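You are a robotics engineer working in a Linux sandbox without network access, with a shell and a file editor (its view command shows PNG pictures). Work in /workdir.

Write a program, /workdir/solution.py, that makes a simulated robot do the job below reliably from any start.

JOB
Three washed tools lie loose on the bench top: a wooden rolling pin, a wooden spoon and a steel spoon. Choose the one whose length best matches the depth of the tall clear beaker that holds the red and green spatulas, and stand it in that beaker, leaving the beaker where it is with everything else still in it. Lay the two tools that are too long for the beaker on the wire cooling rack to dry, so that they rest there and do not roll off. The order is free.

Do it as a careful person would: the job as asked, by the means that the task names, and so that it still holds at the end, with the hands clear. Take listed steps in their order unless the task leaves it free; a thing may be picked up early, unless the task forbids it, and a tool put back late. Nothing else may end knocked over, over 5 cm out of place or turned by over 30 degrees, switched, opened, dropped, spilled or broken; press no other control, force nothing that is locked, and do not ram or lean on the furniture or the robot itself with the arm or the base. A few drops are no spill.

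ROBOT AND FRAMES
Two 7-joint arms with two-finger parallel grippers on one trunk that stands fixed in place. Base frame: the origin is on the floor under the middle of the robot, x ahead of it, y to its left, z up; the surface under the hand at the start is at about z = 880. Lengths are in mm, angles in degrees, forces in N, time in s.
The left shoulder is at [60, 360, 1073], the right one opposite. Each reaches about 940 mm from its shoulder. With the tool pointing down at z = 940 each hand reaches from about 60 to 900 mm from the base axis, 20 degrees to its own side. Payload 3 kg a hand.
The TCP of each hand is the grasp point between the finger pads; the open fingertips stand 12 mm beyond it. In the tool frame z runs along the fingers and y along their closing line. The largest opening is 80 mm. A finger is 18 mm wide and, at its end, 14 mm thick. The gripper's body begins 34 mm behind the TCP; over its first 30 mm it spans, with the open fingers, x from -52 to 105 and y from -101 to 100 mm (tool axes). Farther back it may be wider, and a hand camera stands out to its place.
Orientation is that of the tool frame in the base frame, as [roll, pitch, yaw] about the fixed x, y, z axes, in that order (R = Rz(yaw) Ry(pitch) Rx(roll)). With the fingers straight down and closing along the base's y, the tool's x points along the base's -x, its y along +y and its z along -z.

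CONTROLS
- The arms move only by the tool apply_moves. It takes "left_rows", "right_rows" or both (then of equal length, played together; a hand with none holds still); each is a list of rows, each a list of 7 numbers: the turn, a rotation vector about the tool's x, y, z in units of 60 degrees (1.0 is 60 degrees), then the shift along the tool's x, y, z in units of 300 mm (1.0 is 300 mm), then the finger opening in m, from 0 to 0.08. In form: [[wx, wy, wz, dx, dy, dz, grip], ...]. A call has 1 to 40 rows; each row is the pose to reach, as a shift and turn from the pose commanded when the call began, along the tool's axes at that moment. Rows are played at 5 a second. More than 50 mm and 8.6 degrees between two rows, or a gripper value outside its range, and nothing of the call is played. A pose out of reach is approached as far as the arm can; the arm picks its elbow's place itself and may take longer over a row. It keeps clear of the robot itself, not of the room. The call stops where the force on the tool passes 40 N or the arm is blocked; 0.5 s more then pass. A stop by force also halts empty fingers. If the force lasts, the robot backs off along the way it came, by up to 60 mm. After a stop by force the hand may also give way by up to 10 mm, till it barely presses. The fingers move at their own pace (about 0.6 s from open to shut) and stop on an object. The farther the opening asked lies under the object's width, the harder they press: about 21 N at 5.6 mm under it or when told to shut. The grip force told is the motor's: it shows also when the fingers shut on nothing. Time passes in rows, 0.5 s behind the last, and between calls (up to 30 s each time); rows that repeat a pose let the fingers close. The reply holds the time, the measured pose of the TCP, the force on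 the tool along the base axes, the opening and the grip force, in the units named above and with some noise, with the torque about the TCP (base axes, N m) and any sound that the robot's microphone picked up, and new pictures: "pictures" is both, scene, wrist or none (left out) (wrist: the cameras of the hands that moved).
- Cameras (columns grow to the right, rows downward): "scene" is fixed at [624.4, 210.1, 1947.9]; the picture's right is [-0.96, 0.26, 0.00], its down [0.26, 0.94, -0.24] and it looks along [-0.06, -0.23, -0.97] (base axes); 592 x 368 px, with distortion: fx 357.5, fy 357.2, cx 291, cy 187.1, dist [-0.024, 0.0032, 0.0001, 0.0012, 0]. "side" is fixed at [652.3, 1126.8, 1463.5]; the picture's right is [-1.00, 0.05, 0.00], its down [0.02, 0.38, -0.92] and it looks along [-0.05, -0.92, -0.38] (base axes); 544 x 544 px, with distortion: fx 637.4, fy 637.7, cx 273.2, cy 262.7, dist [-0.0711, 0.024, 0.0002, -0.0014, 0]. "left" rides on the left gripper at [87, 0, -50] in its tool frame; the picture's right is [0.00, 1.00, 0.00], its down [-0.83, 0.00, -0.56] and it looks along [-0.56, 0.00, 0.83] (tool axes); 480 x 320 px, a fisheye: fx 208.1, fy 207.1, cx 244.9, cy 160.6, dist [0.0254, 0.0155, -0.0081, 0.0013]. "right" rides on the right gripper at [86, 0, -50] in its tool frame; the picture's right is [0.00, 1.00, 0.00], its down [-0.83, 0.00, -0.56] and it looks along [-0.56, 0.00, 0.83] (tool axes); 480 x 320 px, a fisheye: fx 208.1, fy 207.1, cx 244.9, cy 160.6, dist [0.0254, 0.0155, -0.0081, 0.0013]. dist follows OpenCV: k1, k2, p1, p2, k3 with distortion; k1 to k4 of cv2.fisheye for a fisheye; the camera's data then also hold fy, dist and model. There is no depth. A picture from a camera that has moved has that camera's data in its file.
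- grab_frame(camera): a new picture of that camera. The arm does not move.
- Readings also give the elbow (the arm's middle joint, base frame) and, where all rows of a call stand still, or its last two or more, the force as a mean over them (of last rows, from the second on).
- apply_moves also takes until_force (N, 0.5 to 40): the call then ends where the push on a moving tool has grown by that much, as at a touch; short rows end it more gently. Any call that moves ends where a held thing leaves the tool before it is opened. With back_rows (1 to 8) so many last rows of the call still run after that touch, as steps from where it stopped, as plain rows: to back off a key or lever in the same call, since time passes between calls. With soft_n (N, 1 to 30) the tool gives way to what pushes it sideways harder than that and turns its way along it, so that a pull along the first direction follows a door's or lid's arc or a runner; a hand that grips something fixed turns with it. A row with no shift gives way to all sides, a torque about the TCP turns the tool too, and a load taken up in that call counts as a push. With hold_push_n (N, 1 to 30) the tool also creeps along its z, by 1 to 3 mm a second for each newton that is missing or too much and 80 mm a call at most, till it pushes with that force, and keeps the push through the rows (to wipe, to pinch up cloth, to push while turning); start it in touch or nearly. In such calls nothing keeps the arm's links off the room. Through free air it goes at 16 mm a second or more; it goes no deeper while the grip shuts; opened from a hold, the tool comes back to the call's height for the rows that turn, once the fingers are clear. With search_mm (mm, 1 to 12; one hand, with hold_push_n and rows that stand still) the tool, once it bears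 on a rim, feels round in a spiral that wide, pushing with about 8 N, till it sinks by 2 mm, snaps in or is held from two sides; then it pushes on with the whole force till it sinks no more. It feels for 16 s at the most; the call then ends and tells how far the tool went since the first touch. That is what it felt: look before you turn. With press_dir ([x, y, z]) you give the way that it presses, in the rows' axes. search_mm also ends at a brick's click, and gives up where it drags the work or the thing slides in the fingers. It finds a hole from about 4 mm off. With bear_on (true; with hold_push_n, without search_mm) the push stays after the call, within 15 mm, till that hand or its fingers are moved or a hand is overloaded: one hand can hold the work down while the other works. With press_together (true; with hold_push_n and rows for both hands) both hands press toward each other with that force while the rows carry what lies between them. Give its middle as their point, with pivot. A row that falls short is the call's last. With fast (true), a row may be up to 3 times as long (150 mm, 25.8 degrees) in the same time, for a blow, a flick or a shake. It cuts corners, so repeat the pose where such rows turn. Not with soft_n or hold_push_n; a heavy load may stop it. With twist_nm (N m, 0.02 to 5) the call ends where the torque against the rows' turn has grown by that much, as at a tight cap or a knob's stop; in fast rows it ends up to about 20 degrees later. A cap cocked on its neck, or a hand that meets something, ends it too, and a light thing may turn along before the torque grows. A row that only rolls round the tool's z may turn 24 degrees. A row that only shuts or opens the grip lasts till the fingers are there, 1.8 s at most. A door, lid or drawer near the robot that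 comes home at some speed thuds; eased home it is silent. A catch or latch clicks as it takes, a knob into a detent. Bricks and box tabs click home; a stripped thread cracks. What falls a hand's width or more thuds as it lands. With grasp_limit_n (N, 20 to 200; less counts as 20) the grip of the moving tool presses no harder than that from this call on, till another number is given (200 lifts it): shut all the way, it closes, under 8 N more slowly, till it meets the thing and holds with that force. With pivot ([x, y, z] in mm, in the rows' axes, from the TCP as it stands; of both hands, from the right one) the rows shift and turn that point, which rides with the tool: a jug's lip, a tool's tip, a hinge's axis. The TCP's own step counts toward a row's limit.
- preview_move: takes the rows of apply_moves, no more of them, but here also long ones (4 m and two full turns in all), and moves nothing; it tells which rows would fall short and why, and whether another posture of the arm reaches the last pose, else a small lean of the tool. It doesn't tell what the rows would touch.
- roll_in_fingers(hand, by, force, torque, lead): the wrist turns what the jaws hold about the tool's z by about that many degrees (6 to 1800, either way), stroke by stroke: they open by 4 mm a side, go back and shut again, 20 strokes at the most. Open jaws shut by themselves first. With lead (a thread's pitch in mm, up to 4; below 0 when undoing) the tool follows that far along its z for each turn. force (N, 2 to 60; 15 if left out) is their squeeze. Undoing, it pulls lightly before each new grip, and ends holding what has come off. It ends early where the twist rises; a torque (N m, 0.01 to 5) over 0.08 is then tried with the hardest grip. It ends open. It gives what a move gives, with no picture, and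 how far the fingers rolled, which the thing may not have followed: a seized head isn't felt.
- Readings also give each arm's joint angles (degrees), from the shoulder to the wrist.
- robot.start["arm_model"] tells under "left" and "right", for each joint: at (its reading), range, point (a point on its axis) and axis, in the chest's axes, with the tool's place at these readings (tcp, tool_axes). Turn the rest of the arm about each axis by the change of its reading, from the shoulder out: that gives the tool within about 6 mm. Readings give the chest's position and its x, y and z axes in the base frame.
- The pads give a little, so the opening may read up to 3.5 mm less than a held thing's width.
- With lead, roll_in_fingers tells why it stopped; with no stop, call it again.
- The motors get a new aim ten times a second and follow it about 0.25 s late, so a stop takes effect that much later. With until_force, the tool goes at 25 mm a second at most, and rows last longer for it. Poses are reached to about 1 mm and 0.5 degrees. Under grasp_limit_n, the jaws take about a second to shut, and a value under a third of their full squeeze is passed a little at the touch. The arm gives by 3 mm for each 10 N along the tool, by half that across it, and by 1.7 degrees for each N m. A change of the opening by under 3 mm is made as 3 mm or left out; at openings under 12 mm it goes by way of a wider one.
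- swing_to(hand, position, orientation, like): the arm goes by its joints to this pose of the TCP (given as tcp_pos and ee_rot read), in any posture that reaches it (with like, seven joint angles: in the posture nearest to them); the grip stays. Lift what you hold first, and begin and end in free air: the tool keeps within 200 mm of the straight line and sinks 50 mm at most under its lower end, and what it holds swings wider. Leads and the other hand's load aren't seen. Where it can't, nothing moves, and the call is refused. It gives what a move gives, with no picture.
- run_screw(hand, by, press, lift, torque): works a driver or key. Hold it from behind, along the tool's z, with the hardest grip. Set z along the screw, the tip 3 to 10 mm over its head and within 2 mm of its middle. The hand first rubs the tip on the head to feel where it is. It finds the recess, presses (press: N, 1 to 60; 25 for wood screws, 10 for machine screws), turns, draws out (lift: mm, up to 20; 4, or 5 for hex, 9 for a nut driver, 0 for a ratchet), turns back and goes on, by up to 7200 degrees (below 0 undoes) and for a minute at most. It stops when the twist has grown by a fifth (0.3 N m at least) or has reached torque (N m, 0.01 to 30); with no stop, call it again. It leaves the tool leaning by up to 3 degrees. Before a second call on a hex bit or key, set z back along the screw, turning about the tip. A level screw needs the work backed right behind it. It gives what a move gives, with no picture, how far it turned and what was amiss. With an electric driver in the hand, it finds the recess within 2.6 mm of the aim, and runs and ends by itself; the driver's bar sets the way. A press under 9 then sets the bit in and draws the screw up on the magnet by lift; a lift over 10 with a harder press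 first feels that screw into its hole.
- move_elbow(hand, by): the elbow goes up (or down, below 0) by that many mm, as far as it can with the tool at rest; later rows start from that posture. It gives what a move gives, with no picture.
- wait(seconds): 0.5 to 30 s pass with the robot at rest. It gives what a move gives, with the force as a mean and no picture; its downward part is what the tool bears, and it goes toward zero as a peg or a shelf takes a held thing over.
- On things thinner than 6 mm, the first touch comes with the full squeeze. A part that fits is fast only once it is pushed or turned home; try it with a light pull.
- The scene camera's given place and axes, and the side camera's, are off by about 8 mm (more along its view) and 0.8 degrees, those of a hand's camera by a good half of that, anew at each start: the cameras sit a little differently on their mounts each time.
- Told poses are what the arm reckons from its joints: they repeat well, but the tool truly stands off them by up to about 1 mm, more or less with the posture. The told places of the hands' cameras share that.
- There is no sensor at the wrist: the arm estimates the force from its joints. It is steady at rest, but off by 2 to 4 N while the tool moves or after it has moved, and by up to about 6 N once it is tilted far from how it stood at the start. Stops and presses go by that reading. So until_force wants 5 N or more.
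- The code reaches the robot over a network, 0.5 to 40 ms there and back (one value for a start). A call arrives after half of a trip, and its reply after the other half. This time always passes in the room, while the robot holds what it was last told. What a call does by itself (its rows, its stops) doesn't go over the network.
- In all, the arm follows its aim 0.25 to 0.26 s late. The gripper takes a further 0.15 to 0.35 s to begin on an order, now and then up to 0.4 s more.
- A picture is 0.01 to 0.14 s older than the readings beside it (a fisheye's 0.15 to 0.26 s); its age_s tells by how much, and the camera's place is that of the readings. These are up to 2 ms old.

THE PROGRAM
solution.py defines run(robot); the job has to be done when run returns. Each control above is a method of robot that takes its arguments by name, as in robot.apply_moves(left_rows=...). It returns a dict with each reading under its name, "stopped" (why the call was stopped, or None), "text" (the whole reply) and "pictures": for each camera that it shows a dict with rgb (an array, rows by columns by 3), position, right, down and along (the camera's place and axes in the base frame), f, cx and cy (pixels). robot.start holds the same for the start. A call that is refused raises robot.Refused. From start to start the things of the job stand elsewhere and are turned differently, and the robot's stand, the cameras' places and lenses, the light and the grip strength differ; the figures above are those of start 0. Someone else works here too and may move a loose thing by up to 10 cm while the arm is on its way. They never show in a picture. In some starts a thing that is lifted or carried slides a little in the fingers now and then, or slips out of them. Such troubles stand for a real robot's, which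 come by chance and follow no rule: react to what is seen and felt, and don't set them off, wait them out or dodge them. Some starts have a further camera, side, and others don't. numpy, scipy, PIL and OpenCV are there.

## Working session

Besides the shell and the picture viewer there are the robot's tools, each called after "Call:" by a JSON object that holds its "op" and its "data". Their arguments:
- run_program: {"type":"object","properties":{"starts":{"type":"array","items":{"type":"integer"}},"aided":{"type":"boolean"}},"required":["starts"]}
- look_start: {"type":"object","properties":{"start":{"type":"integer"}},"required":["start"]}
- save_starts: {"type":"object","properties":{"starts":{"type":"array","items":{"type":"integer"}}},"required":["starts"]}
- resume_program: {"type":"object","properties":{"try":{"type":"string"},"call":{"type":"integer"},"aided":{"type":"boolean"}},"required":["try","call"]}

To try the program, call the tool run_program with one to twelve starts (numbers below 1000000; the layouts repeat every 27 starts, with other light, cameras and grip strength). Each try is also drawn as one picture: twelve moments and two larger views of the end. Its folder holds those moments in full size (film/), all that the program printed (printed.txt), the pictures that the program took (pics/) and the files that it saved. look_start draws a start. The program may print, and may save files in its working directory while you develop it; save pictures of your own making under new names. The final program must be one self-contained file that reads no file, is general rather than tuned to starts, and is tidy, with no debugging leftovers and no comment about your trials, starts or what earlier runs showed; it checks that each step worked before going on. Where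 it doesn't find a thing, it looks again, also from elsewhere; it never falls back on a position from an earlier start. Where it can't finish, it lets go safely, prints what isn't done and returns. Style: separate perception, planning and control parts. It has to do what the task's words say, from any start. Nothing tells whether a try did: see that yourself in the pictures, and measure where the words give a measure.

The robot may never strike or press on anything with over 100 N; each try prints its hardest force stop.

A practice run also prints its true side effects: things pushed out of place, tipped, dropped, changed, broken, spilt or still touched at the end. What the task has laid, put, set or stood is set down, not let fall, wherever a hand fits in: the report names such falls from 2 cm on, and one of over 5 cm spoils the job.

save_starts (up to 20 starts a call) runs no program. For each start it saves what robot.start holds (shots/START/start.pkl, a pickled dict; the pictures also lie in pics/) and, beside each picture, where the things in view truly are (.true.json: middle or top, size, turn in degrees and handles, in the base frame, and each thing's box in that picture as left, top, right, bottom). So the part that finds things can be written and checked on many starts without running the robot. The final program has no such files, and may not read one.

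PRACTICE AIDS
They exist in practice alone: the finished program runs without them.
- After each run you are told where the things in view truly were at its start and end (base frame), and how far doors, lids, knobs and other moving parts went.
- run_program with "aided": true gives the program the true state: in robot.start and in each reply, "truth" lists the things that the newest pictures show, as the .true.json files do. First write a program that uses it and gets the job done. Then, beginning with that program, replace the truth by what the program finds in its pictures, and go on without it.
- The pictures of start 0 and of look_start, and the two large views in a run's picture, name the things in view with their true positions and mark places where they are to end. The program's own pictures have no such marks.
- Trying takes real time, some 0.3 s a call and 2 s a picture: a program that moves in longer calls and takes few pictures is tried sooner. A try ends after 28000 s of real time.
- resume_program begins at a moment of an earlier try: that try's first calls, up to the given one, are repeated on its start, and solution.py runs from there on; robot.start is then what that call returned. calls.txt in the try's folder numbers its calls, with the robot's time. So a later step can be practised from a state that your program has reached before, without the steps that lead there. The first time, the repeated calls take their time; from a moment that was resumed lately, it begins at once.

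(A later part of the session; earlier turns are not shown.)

View /tmp/m.png

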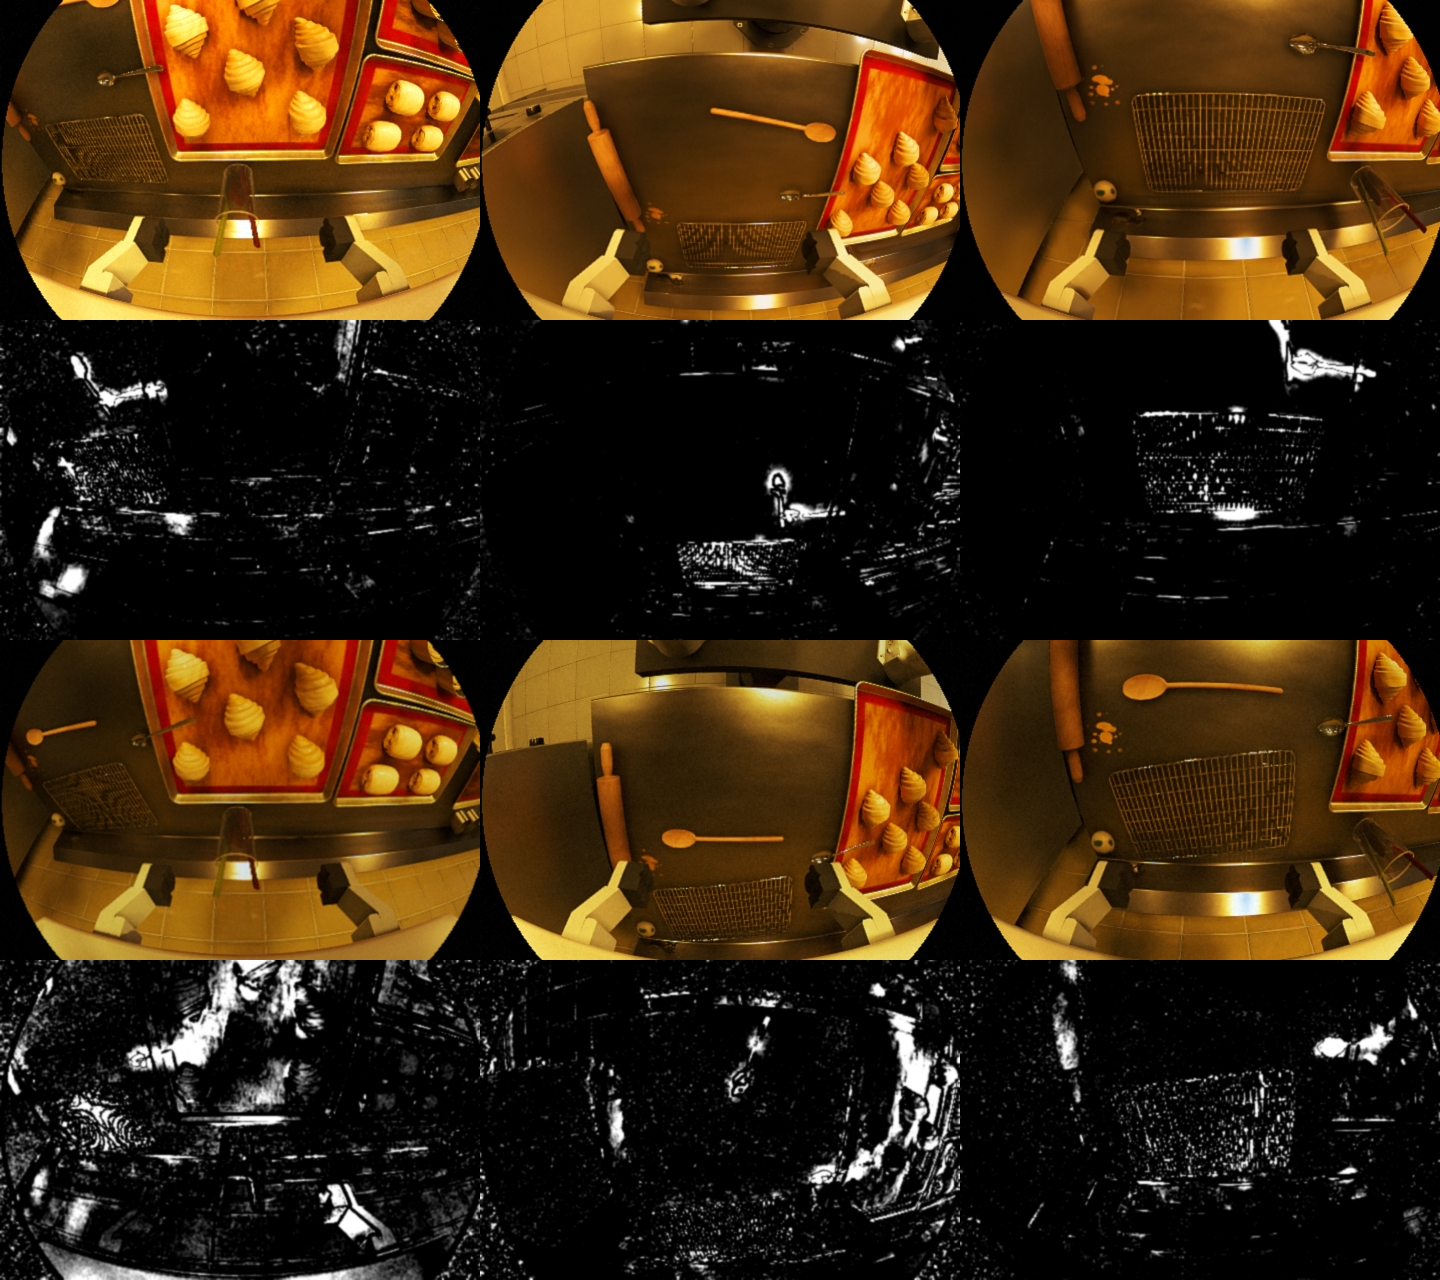

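```bash
cd /workdir && ls && wc -l src/*.py && cat src/a_head.py src/b1_view.py
```

```text
dev
pics
runs
shots
solution.py
src
start0
trace.txt
  281 src/a_head.py
  234 src/b1_view.py
  221 src/b2_bench.py
  105 src/b3_beaker.py
  107 src/b4_eyes.py
  358 src/c_plan.py
  453 src/d_control.py
 1759 total
"""Stand the washed tool that fits in the tall beaker and lay the two longer ones on the rack.

Lengths are in mm and angles in degrees, in the robot's base frame. The file has four parts:
geometry, perception, planning and control.
"""
import contextlib
import copy
import itertools
import math
from collections import Counter
from dataclasses import dataclass, field, replace
from functools import cached_property

import cv2
import numpy as np
from scipy.spatial.transform import Rotation

# --------------------------------------------------------------------------------------------
# Geometry
# --------------------------------------------------------------------------------------------

UP = np.array([0.0, 0.0, 1.0])
BENCH_Z = 880.0
RACK_HEIGHT = 18.0
RACK_SIZE = (400.0, 260.0)
TRAY_RIM = 20.0
BEAKER_HEIGHT = 172.0
BEAKER_RADIUS = 54.5
RIM_BAND = 9.0
FINGERTIP = 12.0
RIGHT_SHOULDER = np.array([60.0, -360.0, 1073.0])


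def heading(angle):
    """The level unit vector at this angle from the base's x."""
    return np.array([math.cos(math.radians(angle)), math.sin(math.radians(angle)), 0.0])


def bearing(vector):
    return math.degrees(math.atan2(vector[1], vector[0]))


def wrap(angle, period=360.0):
    return (angle + period / 2) % period - period / 2


def level_distance(a, b):
    return math.hypot(a[0] - b[0], a[1] - b[1])


def at_height(point, z):
    return np.array([point[0], point[1], z], dtype=float)


@dataclass(frozen=True, eq=False)
class Pose:
    """A hand's pose. With no tilt and roll the fingers point down and the camera looks toward az.

    tilt leans the fingers toward az and roll toward az + 90. az is not wrapped, so that it also
    tells which way round the wrist has turned.
    """
    at: np.ndarray
    az: float
    tilt: float = 0.0
    roll: float = 0.0

    @cached_property
    def axes(self):
        turn = Rotation.from_euler("ZXY", [self.az, self.roll, -self.tilt], degrees=True)
        return turn.as_matrix() @ np.diag([-1.0, 1.0, -1.0])

    def moved(self, shift):
        return replace(self, at=self.at + shift)

    def backed(self, distance):
        return self.moved(-distance * self.axes[:, 2])

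    def raised_to(self, z):
        return replace(self, at=at_height(self.at, z))

    def toward(self, other, share):
        return Pose(self.at + share * (other.at - self.at),
                    self.az + share * (other.az - self.az),
                    self.tilt + share * (other.tilt - self.tilt),
                    self.roll + share * (other.roll - self.roll))

    def steps_to(self, other, step, turn):
        """Poses on the straight way to the other, at most a step and a turn apart."""
        swing = math.hypot(abs(other.az - self.az) + abs(other.roll - self.roll),
                           other.tilt - self.tilt)
        count = math.ceil(max(np.linalg.norm(other.at - self.at) / step, swing / turn, 1e-3))
        return [self.toward(other, (k + 1) / count) for k in range(count)]


@dataclass(frozen=True, eq=False)
class Place:
    """How a thing lies: the point under its middle, its long axis and how well it was seen."""
    at: np.ndarray
    yaw: float
    pitch: float = 0.0
    score: float = 0.0

    @cached_property
    def axes(self):
        return Rotation.from_euler("ZY", [self.yaw, -self.pitch], degrees=True).as_matrix()

    def point(self, along=0.0, across=0.0, up=0.0):
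        return self.world((along, across, up))

    def local(self, points):
        """Points of the base frame as (along, across, up)."""
        return (np.asarray(points) - self.at) @ self.axes

    def world(self, points):
        return np.asarray(points) @ self.axes.T + self.at


@dataclass(frozen=True, eq=False)
class Tool:
    """A washed tool.

    Its profile has rows of (place along it, half width, height of that edge); joints are the
    rows at which its handles and its body or bowl meet.
    """
    name: str
    profile: tuple
    joints: tuple
    wooden: bool
    top: float
    grip_places: tuple
    grip_widths: tuple
    opening: float

    @property
    def length(self):
        return self.profile[-1][0] - self.profile[0][0]

    @property
    def period(self):
        """The turn after which it looks the same again."""
        return 180.0 if self.profile[1][0] == -self.profile[-2][0] else 360.0

    @cached_property
    def parts(self):
        cuts = (0, *self.joints, len(self.profile) - 1)
        return [np.array(self.profile[a:b + 1], dtype=float) for a, b in zip(cuts, cuts[1:])]

    def section(self, along):
        """Half width and height at these places along the tool."""
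        places, halves, heights = np.array(self.profile, dtype=float).T
        return np.interp(along, places, halves), np.interp(along, places, heights)

    @cached_property
    def underside(self):
        """Points of its outline, at the height of its underside there."""
        along = np.linspace(-self.length / 2, self.length / 2, int(self.length / 14))
        half, height = self.section(along)
        low = np.maximum(height - np.maximum(half, 4.0), 0.0)
        return np.concatenate([np.column_stack([along, side * half, low]) for side in (-1, 1)])

    def blocks(self, place):
        """Boxes round its stretches as it lies at this place."""
        blocks = []
        for (a, half_a, high_a), (b, half_b, high_b) in zip(self.profile, self.profile[1:]):
            half, middle = max(half_a, half_b), place.point((a + b) / 2)
            top = middle[2] + min(max(high_a, high_b) + half, self.top)
            blocks.append(Block(Place(middle, place.yaw), b - a, 2 * half, top))
        return blocks


ROLLING_PIN = Tool(
    "rolling pin",
    ((-210, 7, 27.5), (-202, 11, 27.5), (-165, 12, 27.5), (-133, 10, 27.5), (-130, 26, 27.5),
     (-120, 27.5, 27.5), (120, 27.5, 27.5), (130, 26, 27.5), (133, 10, 27.5), (165, 12, 27.5),
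     (202, 11, 27.5), (210, 7, 27.5)),
    joints=(4, 7), wooden=True, top=55.0, grip_places=(0.0,), grip_widths=(49.0, 60.0),
    opening=80.0)
WOODEN_SPOON = Tool(
    "wooden spoon",
    ((-149.5, 2, 6.5), (-143, 6.2, 6.5), (64, 4.7, 7), (74, 12, 9), (84, 18, 11), (97, 22.5, 12),
     (110, 24, 12), (127, 21.5, 12), (140, 15, 12), (149.5, 5, 12)),
    joints=(2,), wooden=True, top=16.0, grip_places=(15.0, -15.0, 45.0, -45.0),
    grip_widths=(7.0, 17.0), opening=40.0)
STEEL_SPOON = Tool(
    "steel spoon",
    ((-94.5, 3, 4), (-90, 6, 3.5), (-70, 6, 3), (-50, 5.3, 5), (-30, 4.5, 8), (5, 3.2, 13),
     (29, 3.2, 15), (33, 6, 14), (39, 13, 13), (48, 17.5, 13), (60, 19.5, 13), (74, 17.5, 14),
     (85, 12.5, 15), (92, 6.5, 16), (94.5, 2, 16)),
    joints=(6,), wooden=False, top=18.0, grip_places=(5.5, 17.0, -20.0, -50.0),
    grip_widths=(1.5, 14.0), opening=34.0)
TOOLS = (STEEL_SPOON, ROLLING_PIN, WOODEN_SPOON)


@dataclass(frozen=True, eq=False)
class Beaker:
    """rim is the middle of its mouth; az runs away from the robot, between the two spatulas."""
    rim: np.ndarray
    radius: float
    az: float
    handle_tips: tuple
    score: float

    @property
    def floor_z(self):
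        return BENCH_Z + 4.0

    @property
    def depth(self):
        return self.rim[2] - self.floor_z


@dataclass(frozen=True, eq=False)
class Upright:
    """A hanging spoon: its two ends, and the side (+1 left, -1 right) that its hollow faces."""
    top: np.ndarray
    tip: np.ndarray
    facing: int
    score: float


@dataclass(frozen=True, eq=False)
class Block:
    """An upright box that the hands have to keep out of."""
    place: Place
    length: float
    width: float
    top: float

    def distance(self, points):
        local = self.place.local(points)
        beside = np.abs(local[..., :2]) - (self.length / 2, self.width / 2)
        above = np.asarray(points)[..., 2] - self.top
        return np.maximum(beside.max(axis=-1), above)

    @property
    def corners(self):
        return self.place.world([(a * self.length / 2, b * self.width / 2, 0.0)
                                 for a in (-1, 1) for b in (-1, 1)])


def ground(points, blocks, margin):
    """The height of what lies under points, or within margin of being under them."""
    flat = np.asarray(points) * (1, 1, 0)
    heights = np.full(flat.shape[:-1], BENCH_Z)
    for block in blocks:
        heights = np.where(block.distance(flat) < margin, np.maximum(heights, block.top), heights)
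    return heights


@dataclass
class Scene:
    """What is known of the bench."""
    tools: dict = field(default_factory=dict)
    rack: Place = None
    trays: list = field(default_factory=list)
    beaker: Beaker = None

    @property
    def left_edge(self):
        """The y at which the trays end the open bench."""
        return self.trays[0].corners[::2, 1].mean() if self.trays else 150.0

    @property
    def bearers(self):
        """The raised things that a tool may lie on."""
        return [Block(self.rack, *RACK_SIZE, BENCH_Z + RACK_HEIGHT)] + self.trays[:1]

    def obstacles(self, but):
        """All things but the rack and one tool."""
        blocks = list(self.trays)
        if self.beaker:
            top = max(tip[2] for tip in self.beaker.handle_tips)
            blocks.append(Block(Place(self.beaker.rim, self.beaker.az), 120.0, 150.0, top))
        for tool, place in self.tools.items():
            if tool is not but:
                blocks += tool.blocks(place)
        return blocks


class Setback(Exception):
    """A step did not work; the job looks round again and goes on from what it sees."""


# --------------------------------------------------------------------------------------------
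# Perception
# --------------------------------------------------------------------------------------------

# The light side face of a finger, as (x, distance out from the pad, z) in the tool frame.
FINGER_FACE = np.array([(10.2, 17.7, -20.8), (9.0, 9.7, -3.0), (9.0, 9.7, 12.0), (9.0, 14.0, 12.0),
                        (9.6, 14.8, -3.6), (11.0, 24.6, -20.7), (10.7, 25.0, -31.0)])


def blur(image, sigma):
    return cv2.GaussianBlur(image, (0, 0), sigma)


def ramp(values, low, high):
    return np.clip((values - low) / (high - low), 0.0, 1.0)


def prominence(image, gain, window):
    """How far an image stands above the median of its surroundings; gain sets the fineness."""
    levels = np.clip(128 + gain * (image - np.median(image)), 0, 255).astype(np.uint8)
    return (levels.astype(np.float32) - cv2.medianBlur(levels, window)) / gain


def best_fit(score, guess, spread, samples=300, rounds=7):
    """Maximises score, which rates many rows of parameters at once, by a narrowing search."""
    random = np.random.default_rng(0)
    best, spread = np.array(guess, dtype=float), np.array(spread, dtype=float)
    for _ in range(rounds):
        trials = best + spread * random.uniform(-1, 1, (samples, len(best)))
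        trials[0] = best
        rates = score(trials)
        best, spread = trials[np.argmax(rates)], 0.55 * spread
    return best, float(rates.max())


def best_of(findings):
    return max(findings, key=lambda finding: finding.score)


class View:
    """A picture with its camera's model and the maps that the finders read."""

    def __init__(self, picture, hand=None):
        """hand is (TCP, tool axes, opening) for a camera that rides on a gripper."""
        self.rgb = picture["rgb"].astype(np.float32)
        self.position = np.array(picture["position"], dtype=float)
        self.axes = np.array([picture["right"], picture["down"], picture["along"]], dtype=float)
        self.focal = np.array([picture["f"], picture.get("fy", picture["f"])])
        self.centre = np.array([picture["cx"], picture["cy"]])
        self.dist = np.append(picture.get("dist", ()), np.zeros(5))
        self.fisheye = picture.get("model") == "fisheye"
        self.hand = hand

    def project(self, points):
        """Pixels of points of the base frame; far outside the picture for points behind it."""
        local = ((np.asarray(points) - self.position) @ self.axes.T).astype(np.float32)
        x, y, z = local[..., 0], local[..., 1], local[..., 2]
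        k = self.dist.astype(np.float32)
        if self.fisheye:
            radius = np.hypot(x, y) + 1e-6
            angle = np.arctan2(radius, z)
            a2 = angle * angle
            scale = angle * (1 + a2 * (k[0] + a2 * (k[1] + a2 * (k[2] + a2 * k[3])))) / radius
            u, v, seen = x * scale, y * scale, angle < 1.08
        else:
            x, y = x / np.maximum(z, 1.0), y / np.maximum(z, 1.0)
            r2 = x * x + y * y
            scale = 1 + r2 * (k[0] + r2 * (k[1] + r2 * k[4]))
            u = x * scale + 2 * k[2] * x * y + k[3] * (r2 + 2 * x * x)
            v = y * scale + k[2] * (r2 + 2 * y * y) + 2 * k[3] * x * y
            seen = (z > 1.0) & (r2 < 2.0)
        pixels = np.stack([u, v], axis=-1) * self.focal + self.centre
        return np.where(seen[..., None], pixels, -1e3).astype(np.float32)

    @staticmethod
    def read(image, pixels):
        """The image's values at an array of pixels; zero outside it."""
        flat = pixels.reshape(-1, pixels.shape[-2], 2)
        values = cv2.remap(image, flat, None, cv2.INTER_LINEAR)
        return values.reshape(pixels.shape[:-1] + image.shape[2:])

    def sample(self, image, points):
        return self.read(image, self.project(points))

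    @cached_property
    def room(self):
        """1 where the picture shows the room, 0 on its border and on the camera's own gripper."""
        mask = np.zeros(self.rgb.shape[:2], np.float32)
        mask[3:-3, 3:-3] = 1
        if self.hand:
            at, axes, opening = self.hand
            parts = [[(x, side * (opening / 2 + y), z) for x in (-11, 12)
                      for y, z in ((-1, 14), (16, 14), (-1, -5), (27, -20), (27, -34), (8, -34))]
                     for side in (-1, 1)]
            parts += [[(x, y + dy, -32) for x in (-30, 34) for dy in (0, 10)]
                      for y in range(-100, 100, 10)]
            for part in parts:
                self._blank(mask, np.array(part) @ axes.T + at)
            mask[-24:] = 0
        return mask

    def _blank(self, mask, corners):
        pixels = self.project(corners)
        pixels = pixels[pixels[:, 0] > -500]
        if len(pixels) > 2:
            cv2.fillConvexPoly(mask, cv2.convexHull(pixels.round().astype(np.int32)), 0)

    def without(self, blocks):
        """The same view, with what lies in or behind these boxes left out."""
        view = copy.copy(self)
        view.room = self.room.copy()
        for block in blocks:
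            self._blank(view.room, [at_height(corner, z) for corner in block.corners
                                    for z in (block.place.at[2], block.top)])
        return view

    @cached_property
    def light(self):
        """Brightness on a logarithmic scale, so that edges count alike in shade and in glare."""
        return np.log(self.rgb[..., :2].mean(axis=-1) + 25.0)

    @cached_property
    def redness(self):
        red, green = blur(self.rgb[..., 0], 0.7), blur(self.rgb[..., 1], 0.7)
        return (red - green) / (red + green + 40.0)

    @cached_property
    def tint(self):
        """How much redder than its surroundings a narrow thing is; below zero for a green one."""
        return self.room * prominence(self.redness, 400.0, 31)

    @cached_property
    def red(self):
        return blur(ramp(self.tint, 0.05, 0.2), 1.2)

    @cached_property
    def green(self):
        return blur(ramp(-self.tint, 0.012, 0.045), 1.2)

    @cached_property
    def glints(self):
        """1 on thin light lines."""
        return self.room * blur(ramp(self.ridges, self.grain, self.grain + 0.03), 0.8)

    @cached_property
    def dark_lines(self):
        return self.room * blur(ramp(-prominence(self.light, 80.0, 17), 0.02, 0.2), 0.8)

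    @cached_property
    def warmth(self):
        """How much more orange than the steel bench, which has the colour of the light."""
        red, green = self.rgb[..., 0], self.rgb[..., 1]
        return blur((red - green) / (0.5 * (red + green) + 130.0), 0.6)

    @cached_property
    def ridges(self):
        return blur(self.light, 0.8) - blur(self.light, 1.8)

    @cached_property
    def grain(self):
        """The strength of the ridges on smooth surfaces."""
        energy = blur(np.abs(self.ridges), 3.0)
        return max(float(np.percentile(energy[blur(self.room, 4.0) > 0.99], 25)), 0.002)

    @cached_property
    def busy(self):
        """0 on smooth surfaces, 1 on fine detail."""
        return ramp(blur(np.abs(self.ridges), 1.0), 1.3 * self.grain, 1.3 * self.grain + 0.022)

    @cached_property
    def surface(self):
        """Warmth, light and detail, each in units of the step from the bench to a tool."""
        return np.dstack([self.warmth / 0.05, blur(self.light, 0.6) / 0.35, self.busy])

    def _slopes(self, image, sigma, floor):
        smooth = blur(image, sigma)
        slope = np.dstack([cv2.Sobel(smooth, -1, 1, 0), cv2.Sobel(smooth, -1, 0, 1)]) / 8
        return slope / (np.linalg.norm(slope, axis=-1, keepdims=True) + floor / sigma)

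    @cached_property
    def edges(self):
        """Gradients of light and of warmth, each at most 1 long, at a coarse and a fine scale."""
        return {sigma: np.dstack([self._slopes(self.light, sigma, 0.012 + self.grain),
                                  self._slopes(self.warmth, sigma, 0.008)])
                for sigma in (2.0, 0.9)}

    def crossings(self, points, tangents, sigma):
        """How well the picture's edges follow a curve, point by point.

        Returns the fit of edges of any kind, the rise of light and of warmth toward the curve's
        left as seen from the camera, and whether each point is in view.
        """
        pixels = self.project(points)
        along = self.project(points + 0.5 * tangents) - pixels
        along /= np.linalg.norm(along, axis=-1, keepdims=True) + 1e-9
        tx, ty = along[..., 0], along[..., 1]
        slope = self.read(self.edges[sigma], pixels)
        light = slope[..., 0] * ty - slope[..., 1] * tx
        warmth = slope[..., 2] * ty - slope[..., 3] * tx
        fit = np.abs(light) - np.abs(slope[..., 0] * tx + slope[..., 1] * ty)
        return fit, light, warmth, self.read(self.room, pixels)


def along_polyline(corners, step):
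    """Evenly spaced points on a polyline, with its unit tangents there."""
    corners = np.asarray(corners, dtype=float)
    sides = np.diff(corners, axis=0)
    lengths = np.linalg.norm(sides, axis=1)
    ends = np.cumsum(lengths)
    run = np.arange(step / 2, ends[-1], step)
    index = np.searchsorted(ends, run)
    tangents = sides[index] / lengths[index, None]
    return corners[index + 1] - (ends[index] - run)[:, None] * tangents, tangents


def mount_error(view):
    """How far a hand's camera sits from its told place, in tool axes, judged by the fingers."""
    points, tangents = along_polyline(FINGER_FACE, 1.5)
    at, axes, opening = view.hand

    def score(shifts, sigma):
        total = 0.0
        for side in (-1, 1):
            face = (points + (0, opening / 2, 0)) * (1, side, 1) - shifts[:, None]
            fit, light, _, _ = view.crossings(face @ axes.T + at,
                                              (tangents * (1, side, 1)) @ axes.T, sigma)
            total += (fit - side * light).mean(axis=1) / 2
        return total

    shift, _ = best_fit(lambda s: score(s, 2.0), np.zeros(3), (12, 10, 12), 2500, 3)
    shift, rate = best_fit(lambda s: score(s, 0.9), shift, (3, 2, 3), 500, 6)
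    return shift if rate > 1.0 else np.zeros(3)
```

```bash
cd /workdir && cat src/b2_bench.py src/b4_eyes.py
```

```text
class TopView:
    """A level patch of the room as seen from straight above, merged from several views."""

    def __init__(self, views, low, high, z, step):
        self.views, self.low, self.step = views, np.array(low[:2], dtype=float), step
        ticks = [np.arange(low[k], high[k], step) for k in (0, 1)]
        self.points = np.stack(np.meshgrid(*ticks, [z], indexing="ij"), axis=-1)[:, :, 0]
        self.pixels = [view.project(self.points) for view in views]
        self.weights = [(view.read(view.room, pixels) > 0.99)
                        * (300.0 / np.linalg.norm(self.points - view.position, axis=-1)) ** 6
                        for view, pixels in zip(views, self.pixels)]
        self.seen = sum(self.weights) > 1e-3

    def merged(self, feature):
        """The named map of the views, each counting most where it is nearest."""
        total = sum(weight * view.read(getattr(view, feature), pixels)
                    for view, pixels, weight in zip(self.views, self.pixels, self.weights))
        return (self.seen * total / (sum(self.weights) + 1e-9)).astype(np.float32)

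    def free_of(self, blocks, margin):
        free = self.seen.copy()
        flat = self.points * (1, 1, 0)
        for block in blocks:
            free &= block.distance(flat) > margin
        return free

    def excess(self, feature, free, gain):
        """How far a map stands above the level of the bench around it; gain sets the fineness."""
        values = self.merged(feature)
        usual = np.median(values[free]) if free.any() else 0.0
        levels = np.clip(128 + gain * free * (values - usual), 0, 255).astype(np.uint8)
        around = cv2.medianBlur(levels, int(100 / self.step) * 2 + 1)
        return free * (levels.astype(np.float32) - around) / gain

    def matches(self, evidence, parts, free, period, count):
        """The best places where the evidence fills each part of a shape and is missing around it.

        A part has rows of (place along the shape, half width). What lies beyond the shape's ends
        counts most, so that a long edge is not taken for a handle.
        """
        rim = 22.0
        reach = int((max(np.hypot(*part[:, :2].T).max() for part in parts) + rim) / self.step)
        ticks = np.arange(-reach, reach + 1) * self.step
        cells = np.stack(np.meshgrid(ticks, ticks, [0.0], indexing="ij"), axis=-1)[:, :, 0]
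        evidence = (free * evidence).astype(np.float32)
        best, best_yaw = np.full(free.shape, -1.0), np.zeros(free.shape)
        for yaw in np.arange(0.0, period, 5.0):
            along, across, _ = np.moveaxis(Place(np.zeros(3), yaw).local(cells), -1, 0)
            gaps = np.array([np.maximum(np.abs(across) - np.interp(along, *part[:, :2].T),
                                        np.maximum(part[0, 0] - along, along - part[-1, 0]))
                             for part in parts])
            beyond = (np.abs(across) < 5.0) & (gaps.min(axis=0) > 9.0)
            around = (gaps.min(axis=0) > 5.0) + 14.0 * beyond
            rates = []
            for gap in gaps:
                inside, ring = gap < 1.0, around * (gap < rim)
                kernel = (inside / inside.sum() - ring / ring.sum()).astype(np.float32)
                rates.append(cv2.filter2D(evidence, -1, kernel, borderType=cv2.BORDER_CONSTANT))
            rate = (np.min(rates, axis=0) + np.mean(rates, axis=0)) / 2
            best_yaw[rate > best] = yaw
            best = np.maximum(best, rate)
        places = []
        for _ in range(count):
            peak = np.unravel_index(np.argmax(best), best.shape)
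            places.append(Place(self.points[peak], best_yaw[peak], score=float(best[peak])))
            best[np.linalg.norm(self.points - self.points[peak], axis=-1) < 30.0] = -1.0
        return places


def find_trays(top):
    """The baking trays, known by their red liners, as one low box and one for what they hold.

    The boxes lie along the nearest liner's right border and run on to the patch's near side.
    """
    red = cv2.morphologyEx((top.merged("redness") > 0.5).astype(np.uint8), cv2.MORPH_CLOSE,
                           np.ones((5, 5), np.uint8))
    count, labels, stats, _ = cv2.connectedComponentsWithStats(red)
    large = [k for k in range(1, count) if stats[k, 2:4].min() * top.step > 200.0]
    if not large:
        return []
    sure, liners = top.points[np.isin(labels, large)], top.points[red > 0]
    liners = liners[(liners[:, 0] <= sure[:, 0].max()) & (liners[:, 1] > sure[:, 1].min() - 40.0)]

    def border(yaw):
        across = liners @ heading(yaw + 90)
        return (across < np.percentile(across, 0.2) + 12.0).sum()

    frame = Place(BENCH_Z * UP, max(np.arange(-12.0, 12.1, 0.5), key=border))
    low, high = np.percentile(frame.local(liners), (0.2, 99.9), axis=0)[:, :2]
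    low[0] = min(low[0], top.low[0])
    place, (length, width) = Place(frame.point(*(low + high) / 2), frame.yaw), high - low
    return [Block(place, length + 2 * TRAY_RIM, width + 2 * TRAY_RIM, BENCH_Z + 26.0),
            Block(place, length - 40.0, width - 40.0, BENCH_Z + 75.0)]


def placed(points, poses):
    """A shape's points at many poses, which are rows of (x, y, z, yaw, pitch)."""
    turns = Rotation.from_euler("ZY", poses[:, 3:5] * (1, -1), degrees=True).as_matrix()
    return np.einsum("nij,kj->nki", turns, points) + poses[:, None, :3]


def fit_rack(views, guess, spread):
    """Lays the rack's frame on the outermost wires in the pictures."""
    half_length, half_width = np.array(RACK_SIZE) / 2 - 2.0
    corners = [(a * half_length, b * half_width, RACK_HEIGHT - 2.0)
               for a, b in ((1, 1), (-1, 1), (-1, -1), (1, -1), (1, 1))]
    frame, tangents = along_polyline(corners, 12.0)
    inward = np.cross(UP, tangents)

    def score(poses):
        total, seen = 0.0, 0.0
        for view in views:
            wire, inner, outer = (view.project(placed(frame + shift * inward, poses))
                                  for shift in (0.0, 7.0, -9.0))
            shown = view.read(view.room, inner) * view.read(view.room, outer)
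            fit = (view.read(view.glints, wire) + view.read(view.busy, inner)
                   - view.read(view.glints, outer) - view.read(view.busy, outer))
            total, seen = total + (shown * fit).sum(axis=1) / 2, seen + shown.sum(axis=1)
        return total / np.maximum(seen, len(frame) / 2)

    pose, rate = best_fit(score, (*guess.at[:2], BENCH_Z, guess.yaw, 0.0),
                          (spread, spread, 0.0, 4.0, 0.0), 200)
    return Place(pose[:3], pose[3], score=rate)


def find_rack(top, blocks):
    """The wire rack: a patch of fine detail of the rack's size."""
    length, width = RACK_SIZE
    halves = [np.array([(a, width / 2), (a + length / 2, width / 2)]) for a in (-length / 2, 0.0)]
    guesses = top.matches(top.merged("busy"), halves, top.free_of(blocks, 5.0), 180.0, 6)
    return best_of(fit_rack(top.views, guess, 18.0) for guess in guesses)


def resting(tool, place, blocks):
    """The place with the height and pitch that the tool takes on the things under it."""
    level = Place(at_height(place.at, BENCH_Z), place.yaw)
    along = tool.underside[:, 0]
    rise = (ground(level.world(tool.underside), blocks, -5.0) - BENCH_Z - tool.underside[:, 2])
    behind, ahead = along < 0, along > 0
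    slopes = (rise[ahead] - rise[behind, None]) / (along[ahead] - along[behind, None])
    lifts = rise[behind, None] - slopes * along[behind, None]
    highest = np.unravel_index(np.argmax(lifts), lifts.shape)
    return replace(place, at=level.point(up=max(lifts[highest], 0.0)),
                   pitch=math.degrees(math.atan(slopes[highest])))


def silhouette(edge, tangents, side, eye):
    """One side's outline of a round tool in its own frame, and which of it the eye can see."""
    along, half, height = edge.T
    toward = np.array([0.0, eye[1], eye[2] - height[0]])
    distance = np.linalg.norm(toward)
    toward /= distance
    aside = side * np.cross(toward, (1.0, 0.0, 0.0))
    sine = np.clip((half + tangents[:, 1] / tangents[:, 0] * (eye[0] - along)) / distance, -1, 1)
    offsets = np.outer(half * sine, toward) + np.outer(half * np.sqrt(1 - sine ** 2), aside)
    body = along[half > 0.9 * half.max()]
    shoulder = np.clip(along, body[0], body[-1])
    passed = (along - shoulder) / (along - eye[0] + 1e-6)
    hidden = (passed > 0) & (np.hypot(passed * distance + half * sine, half) < half.max() + 4.0)
    ahead = side * (tangents * (1, 0, 0) + np.outer(tangents[:, 1], aside))
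    return edge * (1, 0, 1) + offsets, ahead, ~hidden & (np.abs(sine) < 1)


def outline_rates(tool, views, poses, sigma):
    """How well the tool's outline, at each of many poses, follows the edges in the pictures."""
    pieces = [along_polyline(part, 4.0) for part in tool.parts]
    edge, tangents = (np.concatenate(arrays) for arrays in zip(*pieces))
    members = np.repeat(np.eye(len(pieces)), [len(points) for points, _ in pieces], axis=0)
    members *= 1.0 + 2.0 * np.abs(tangents[:, 1:2])
    seen = 0.1 * members.sum(axis=0)
    total = 0.35 * seen
    for view, side in itertools.product(views, (-1, 1)):
        points, ahead, bare = edge * (1, side, 1), tangents * (side, 1, side), True
        if tool is ROLLING_PIN:
            eye = Place(poses[0, :3], poses[0, 3]).local(view.position)
            points, ahead, bare = silhouette(edge, tangents, side, eye)
        world = placed(points, poses)
        fit, light, warmth, shown = view.crossings(world, placed(points + ahead, poses) - world,
                                                   sigma)
        outward = placed(points + np.cross(UP, ahead), poses) - world
        contrast = (view.sample(view.surface, world - 3.0 * outward)
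                    - view.sample(view.surface, world + 7.0 * outward))
        warmer, lighter, busier = np.moveaxis(contrast.clip(-1.0, 1.0), -1, 0)
        if tool.wooden:
            fit = 0.25 * fit + 0.375 * np.maximum(warmer - warmth, lighter - light)
        else:
            fit = 0.6 * fit + 0.4 * busier
        weight = bare * shown * (400.0 / np.linalg.norm(world - view.position, axis=-1)) ** 2
        total, seen = total + (weight * fit) @ members, seen + weight @ members
    rates = total / seen
    return 0.7 * rates.mean(axis=1) + 0.3 * rates.min(axis=1)


def fit_tool(tool, views, guess, spread):
    """Lays the tool's outline on the pictures, near a guess."""
    pose = np.array([*guess.at, guess.yaw, guess.pitch])
    reach = np.array([spread, spread, 0.0, 4.0, 0.0])
    for sigma, share in ((2.0, 1.0), (0.9, 0.4)):
        pose, rate = best_fit(lambda poses: outline_rates(tool, views, poses, sigma), pose,
                              share * reach, 160, 4)
    return Place(pose[:3], pose[3], pose[4], rate)


def tool_candidates(tool, views, low, high, scene):
    """Places in a patch of the bench that look like the tool, with scores of about 0 to 1."""
    larger = [block for other, place in scene.tools.items() if other.length > tool.length
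              for block in other.blocks(place)]
    views, blocks = [view.without(larger) for view in views], larger + scene.trays
    top = TopView(views, low, high, BENCH_Z + tool.top / 2 + 4.0, max(tool.length / 100, 3.0))
    if tool.wooden:
        free = top.free_of(blocks, 6.0)
        evidence = np.maximum(ramp(top.excess("warmth", free, 500.0), 0.015, 0.07),
                              ramp(top.excess("light", free, 80.0), 0.15, 0.55))
    else:
        free = top.free_of(blocks + scene.bearers, 6.0)
        evidence = top.merged("busy")
    for guess in top.matches(evidence, tool.parts, free, tool.period, 5):
        place = fit_tool(tool, views, resting(tool, guess, scene.bearers), 10.0)
        yield replace(resting(tool, place, scene.bearers), score=(guess.score + place.score) / 2)


class Eyes:
    """Takes pictures with the hands' cameras and keeps the scene up to date with them."""

    CLEAR_WOOD, CLEAR_STEEL, CLEAR_BEAKER = 0.6, 0.56, 0.55
    SEEN_TOOL, SEEN_CLOSE, SEEN_RACK = 0.45, 0.4, 0.25
    SEEN_BEAKER, SEEN_UPRIGHT, SEEN_NEWCOMER = 0.4, 0.35, 0.3

    def __init__(self, robot, scene):
        self.robot, self.scene = robot, scene
        self.mounts = {}
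        self.doubted = []

    def look(self, arm):
        picture = self.robot.grab_frame(camera=arm.side)["pictures"][arm.side]
        view = View(picture, (arm.at, arm.axes, arm.width))
        if arm.side not in self.mounts:
            self.mounts[arm.side] = mount_error(view)
        view.position += arm.axes @ self.mounts[arm.side]
        return view

    def _open_bench(self):
        return (170.0, self.scene.left_edge - 680.0), (1050.0, self.scene.left_edge + 40.0)

    def trays(self, views):
        top = TopView(views, (150.0, -300.0), (1000.0, 1000.0), BENCH_Z + 4.0, 4.0)
        self.scene.trays = find_trays(top) or self.scene.trays

    def rack(self, views):
        """Finds the rack, first where it was; returns whether it was seen."""
        rack = self.scene.rack and fit_rack(views, self.scene.rack, 10.0)
        if not rack or rack.score < self.SEEN_RACK:
            top = TopView(views, *self._open_bench(), BENCH_Z + RACK_HEIGHT, 4.0)
            rack = find_rack(top, self.scene.trays)
        if rack.score >= self.SEEN_RACK:
            self.scene.rack = rack
        return rack.score >= self.SEEN_RACK

    def is_clear(self, tool):
        place = self.scene.tools.get(tool)
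        return bool(place) and place.score >= (self.CLEAR_WOOD if tool.wooden else self.CLEAR_STEEL)

    def tools(self, views, wanted):
        """Searches for those tools that are not clear yet; returns whether all are clear then."""
        tools = self.scene.tools
        for tool in sorted(wanted, key=lambda tool: -tool.length):
            if not self.is_clear(tool):
                places = [replace(place, score=place.score - 0.08 * self._doubts(tool, place))
                          for place in tool_candidates(tool, views, *self._open_bench(), self.scene)]
                place = best_of(places + ([tools[tool]] if tool in tools else []))
                if place.score >= self.SEEN_TOOL:
                    tools[tool] = place
        return all(self.is_clear(tool) for tool in wanted)

    def _doubts(self, tool, place):
        return sum(other is tool and level_distance(place.at, at) < 30.0
                   for other, at in self.doubted)

    def doubt(self, tool):
        """Notes that the tool was not where it seemed to be, so that other places come first."""
        self.doubted.append((tool, self.scene.tools[tool].at))

    def track(self, tool, view):
        """Finds a tool again from close by; returns how far it has moved, infinite if unseen."""
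        known = self.scene.tools[tool]
        place = fit_tool(tool, [view], known, 10.0)
        if place.score < (0.7 if tool.wooden else 0.5):
            slid = best_of(fit_tool(tool, [view], replace(known, at=known.point(along)), 15.0)
                           for along in (-90, -60, -30, 0, 30, 60, 90))
            place = slid if slid.score > place.score + 0.05 else place
        if place.score < self.SEEN_CLOSE:
            return math.inf
        self.scene.tools[tool] = place = resting(tool, place, self.scene.bearers)
        along, across, _ = known.local(place.at)
        return math.hypot(max(abs(along) - 15.0, 0.0), across) + abs(place.yaw - known.yaw)

    def neighbours(self, tool, view):
        """Sharpens the places of the tools that lie near one."""
        for other, known in self.scene.tools.items():
            if other is not tool and level_distance(known.at, self.scene.tools[tool].at) < 250.0:
                place = fit_tool(other, [view], known, 8.0)
                if place.score > (0.7 if other.wooden else 0.5):
                    self.scene.tools[other] = place

    def spot_beaker(self, view):
        """The thing in a picture that looks most like the beaker."""
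        guess = beaker_guess([view], (450.0, -300.0), (1060.0, 800.0), self.scene.trays)
        return fit_beaker([view], guess, 0.0)

    def measure_beaker(self, views, guess):
        """Measures the beaker in close pictures; returns whether it was seen."""
        beaker = fit_beaker(views, guess, 12.0)
        if beaker.score >= self.SEEN_BEAKER:
            self.scene.beaker = beaker
        return beaker.score >= self.SEEN_BEAKER

    def beaker_in_place(self, view):
        rim, _, rate = fit_rim([view], self.scene.beaker, 0.0)
        return rate >= 0.3 and level_distance(rim, self.scene.beaker.rim) < 10.0

    def upright(self, view, tool, frame, along, end_shown):
        upright = fit_upright(view, tool, frame, along, end_shown)
        return upright if upright.score >= self.SEEN_UPRIGHT else None

    def newcomer(self, before, after):
        return newcomer_rate(before, after, self.scene.beaker) >= self.SEEN_NEWCOMER
```

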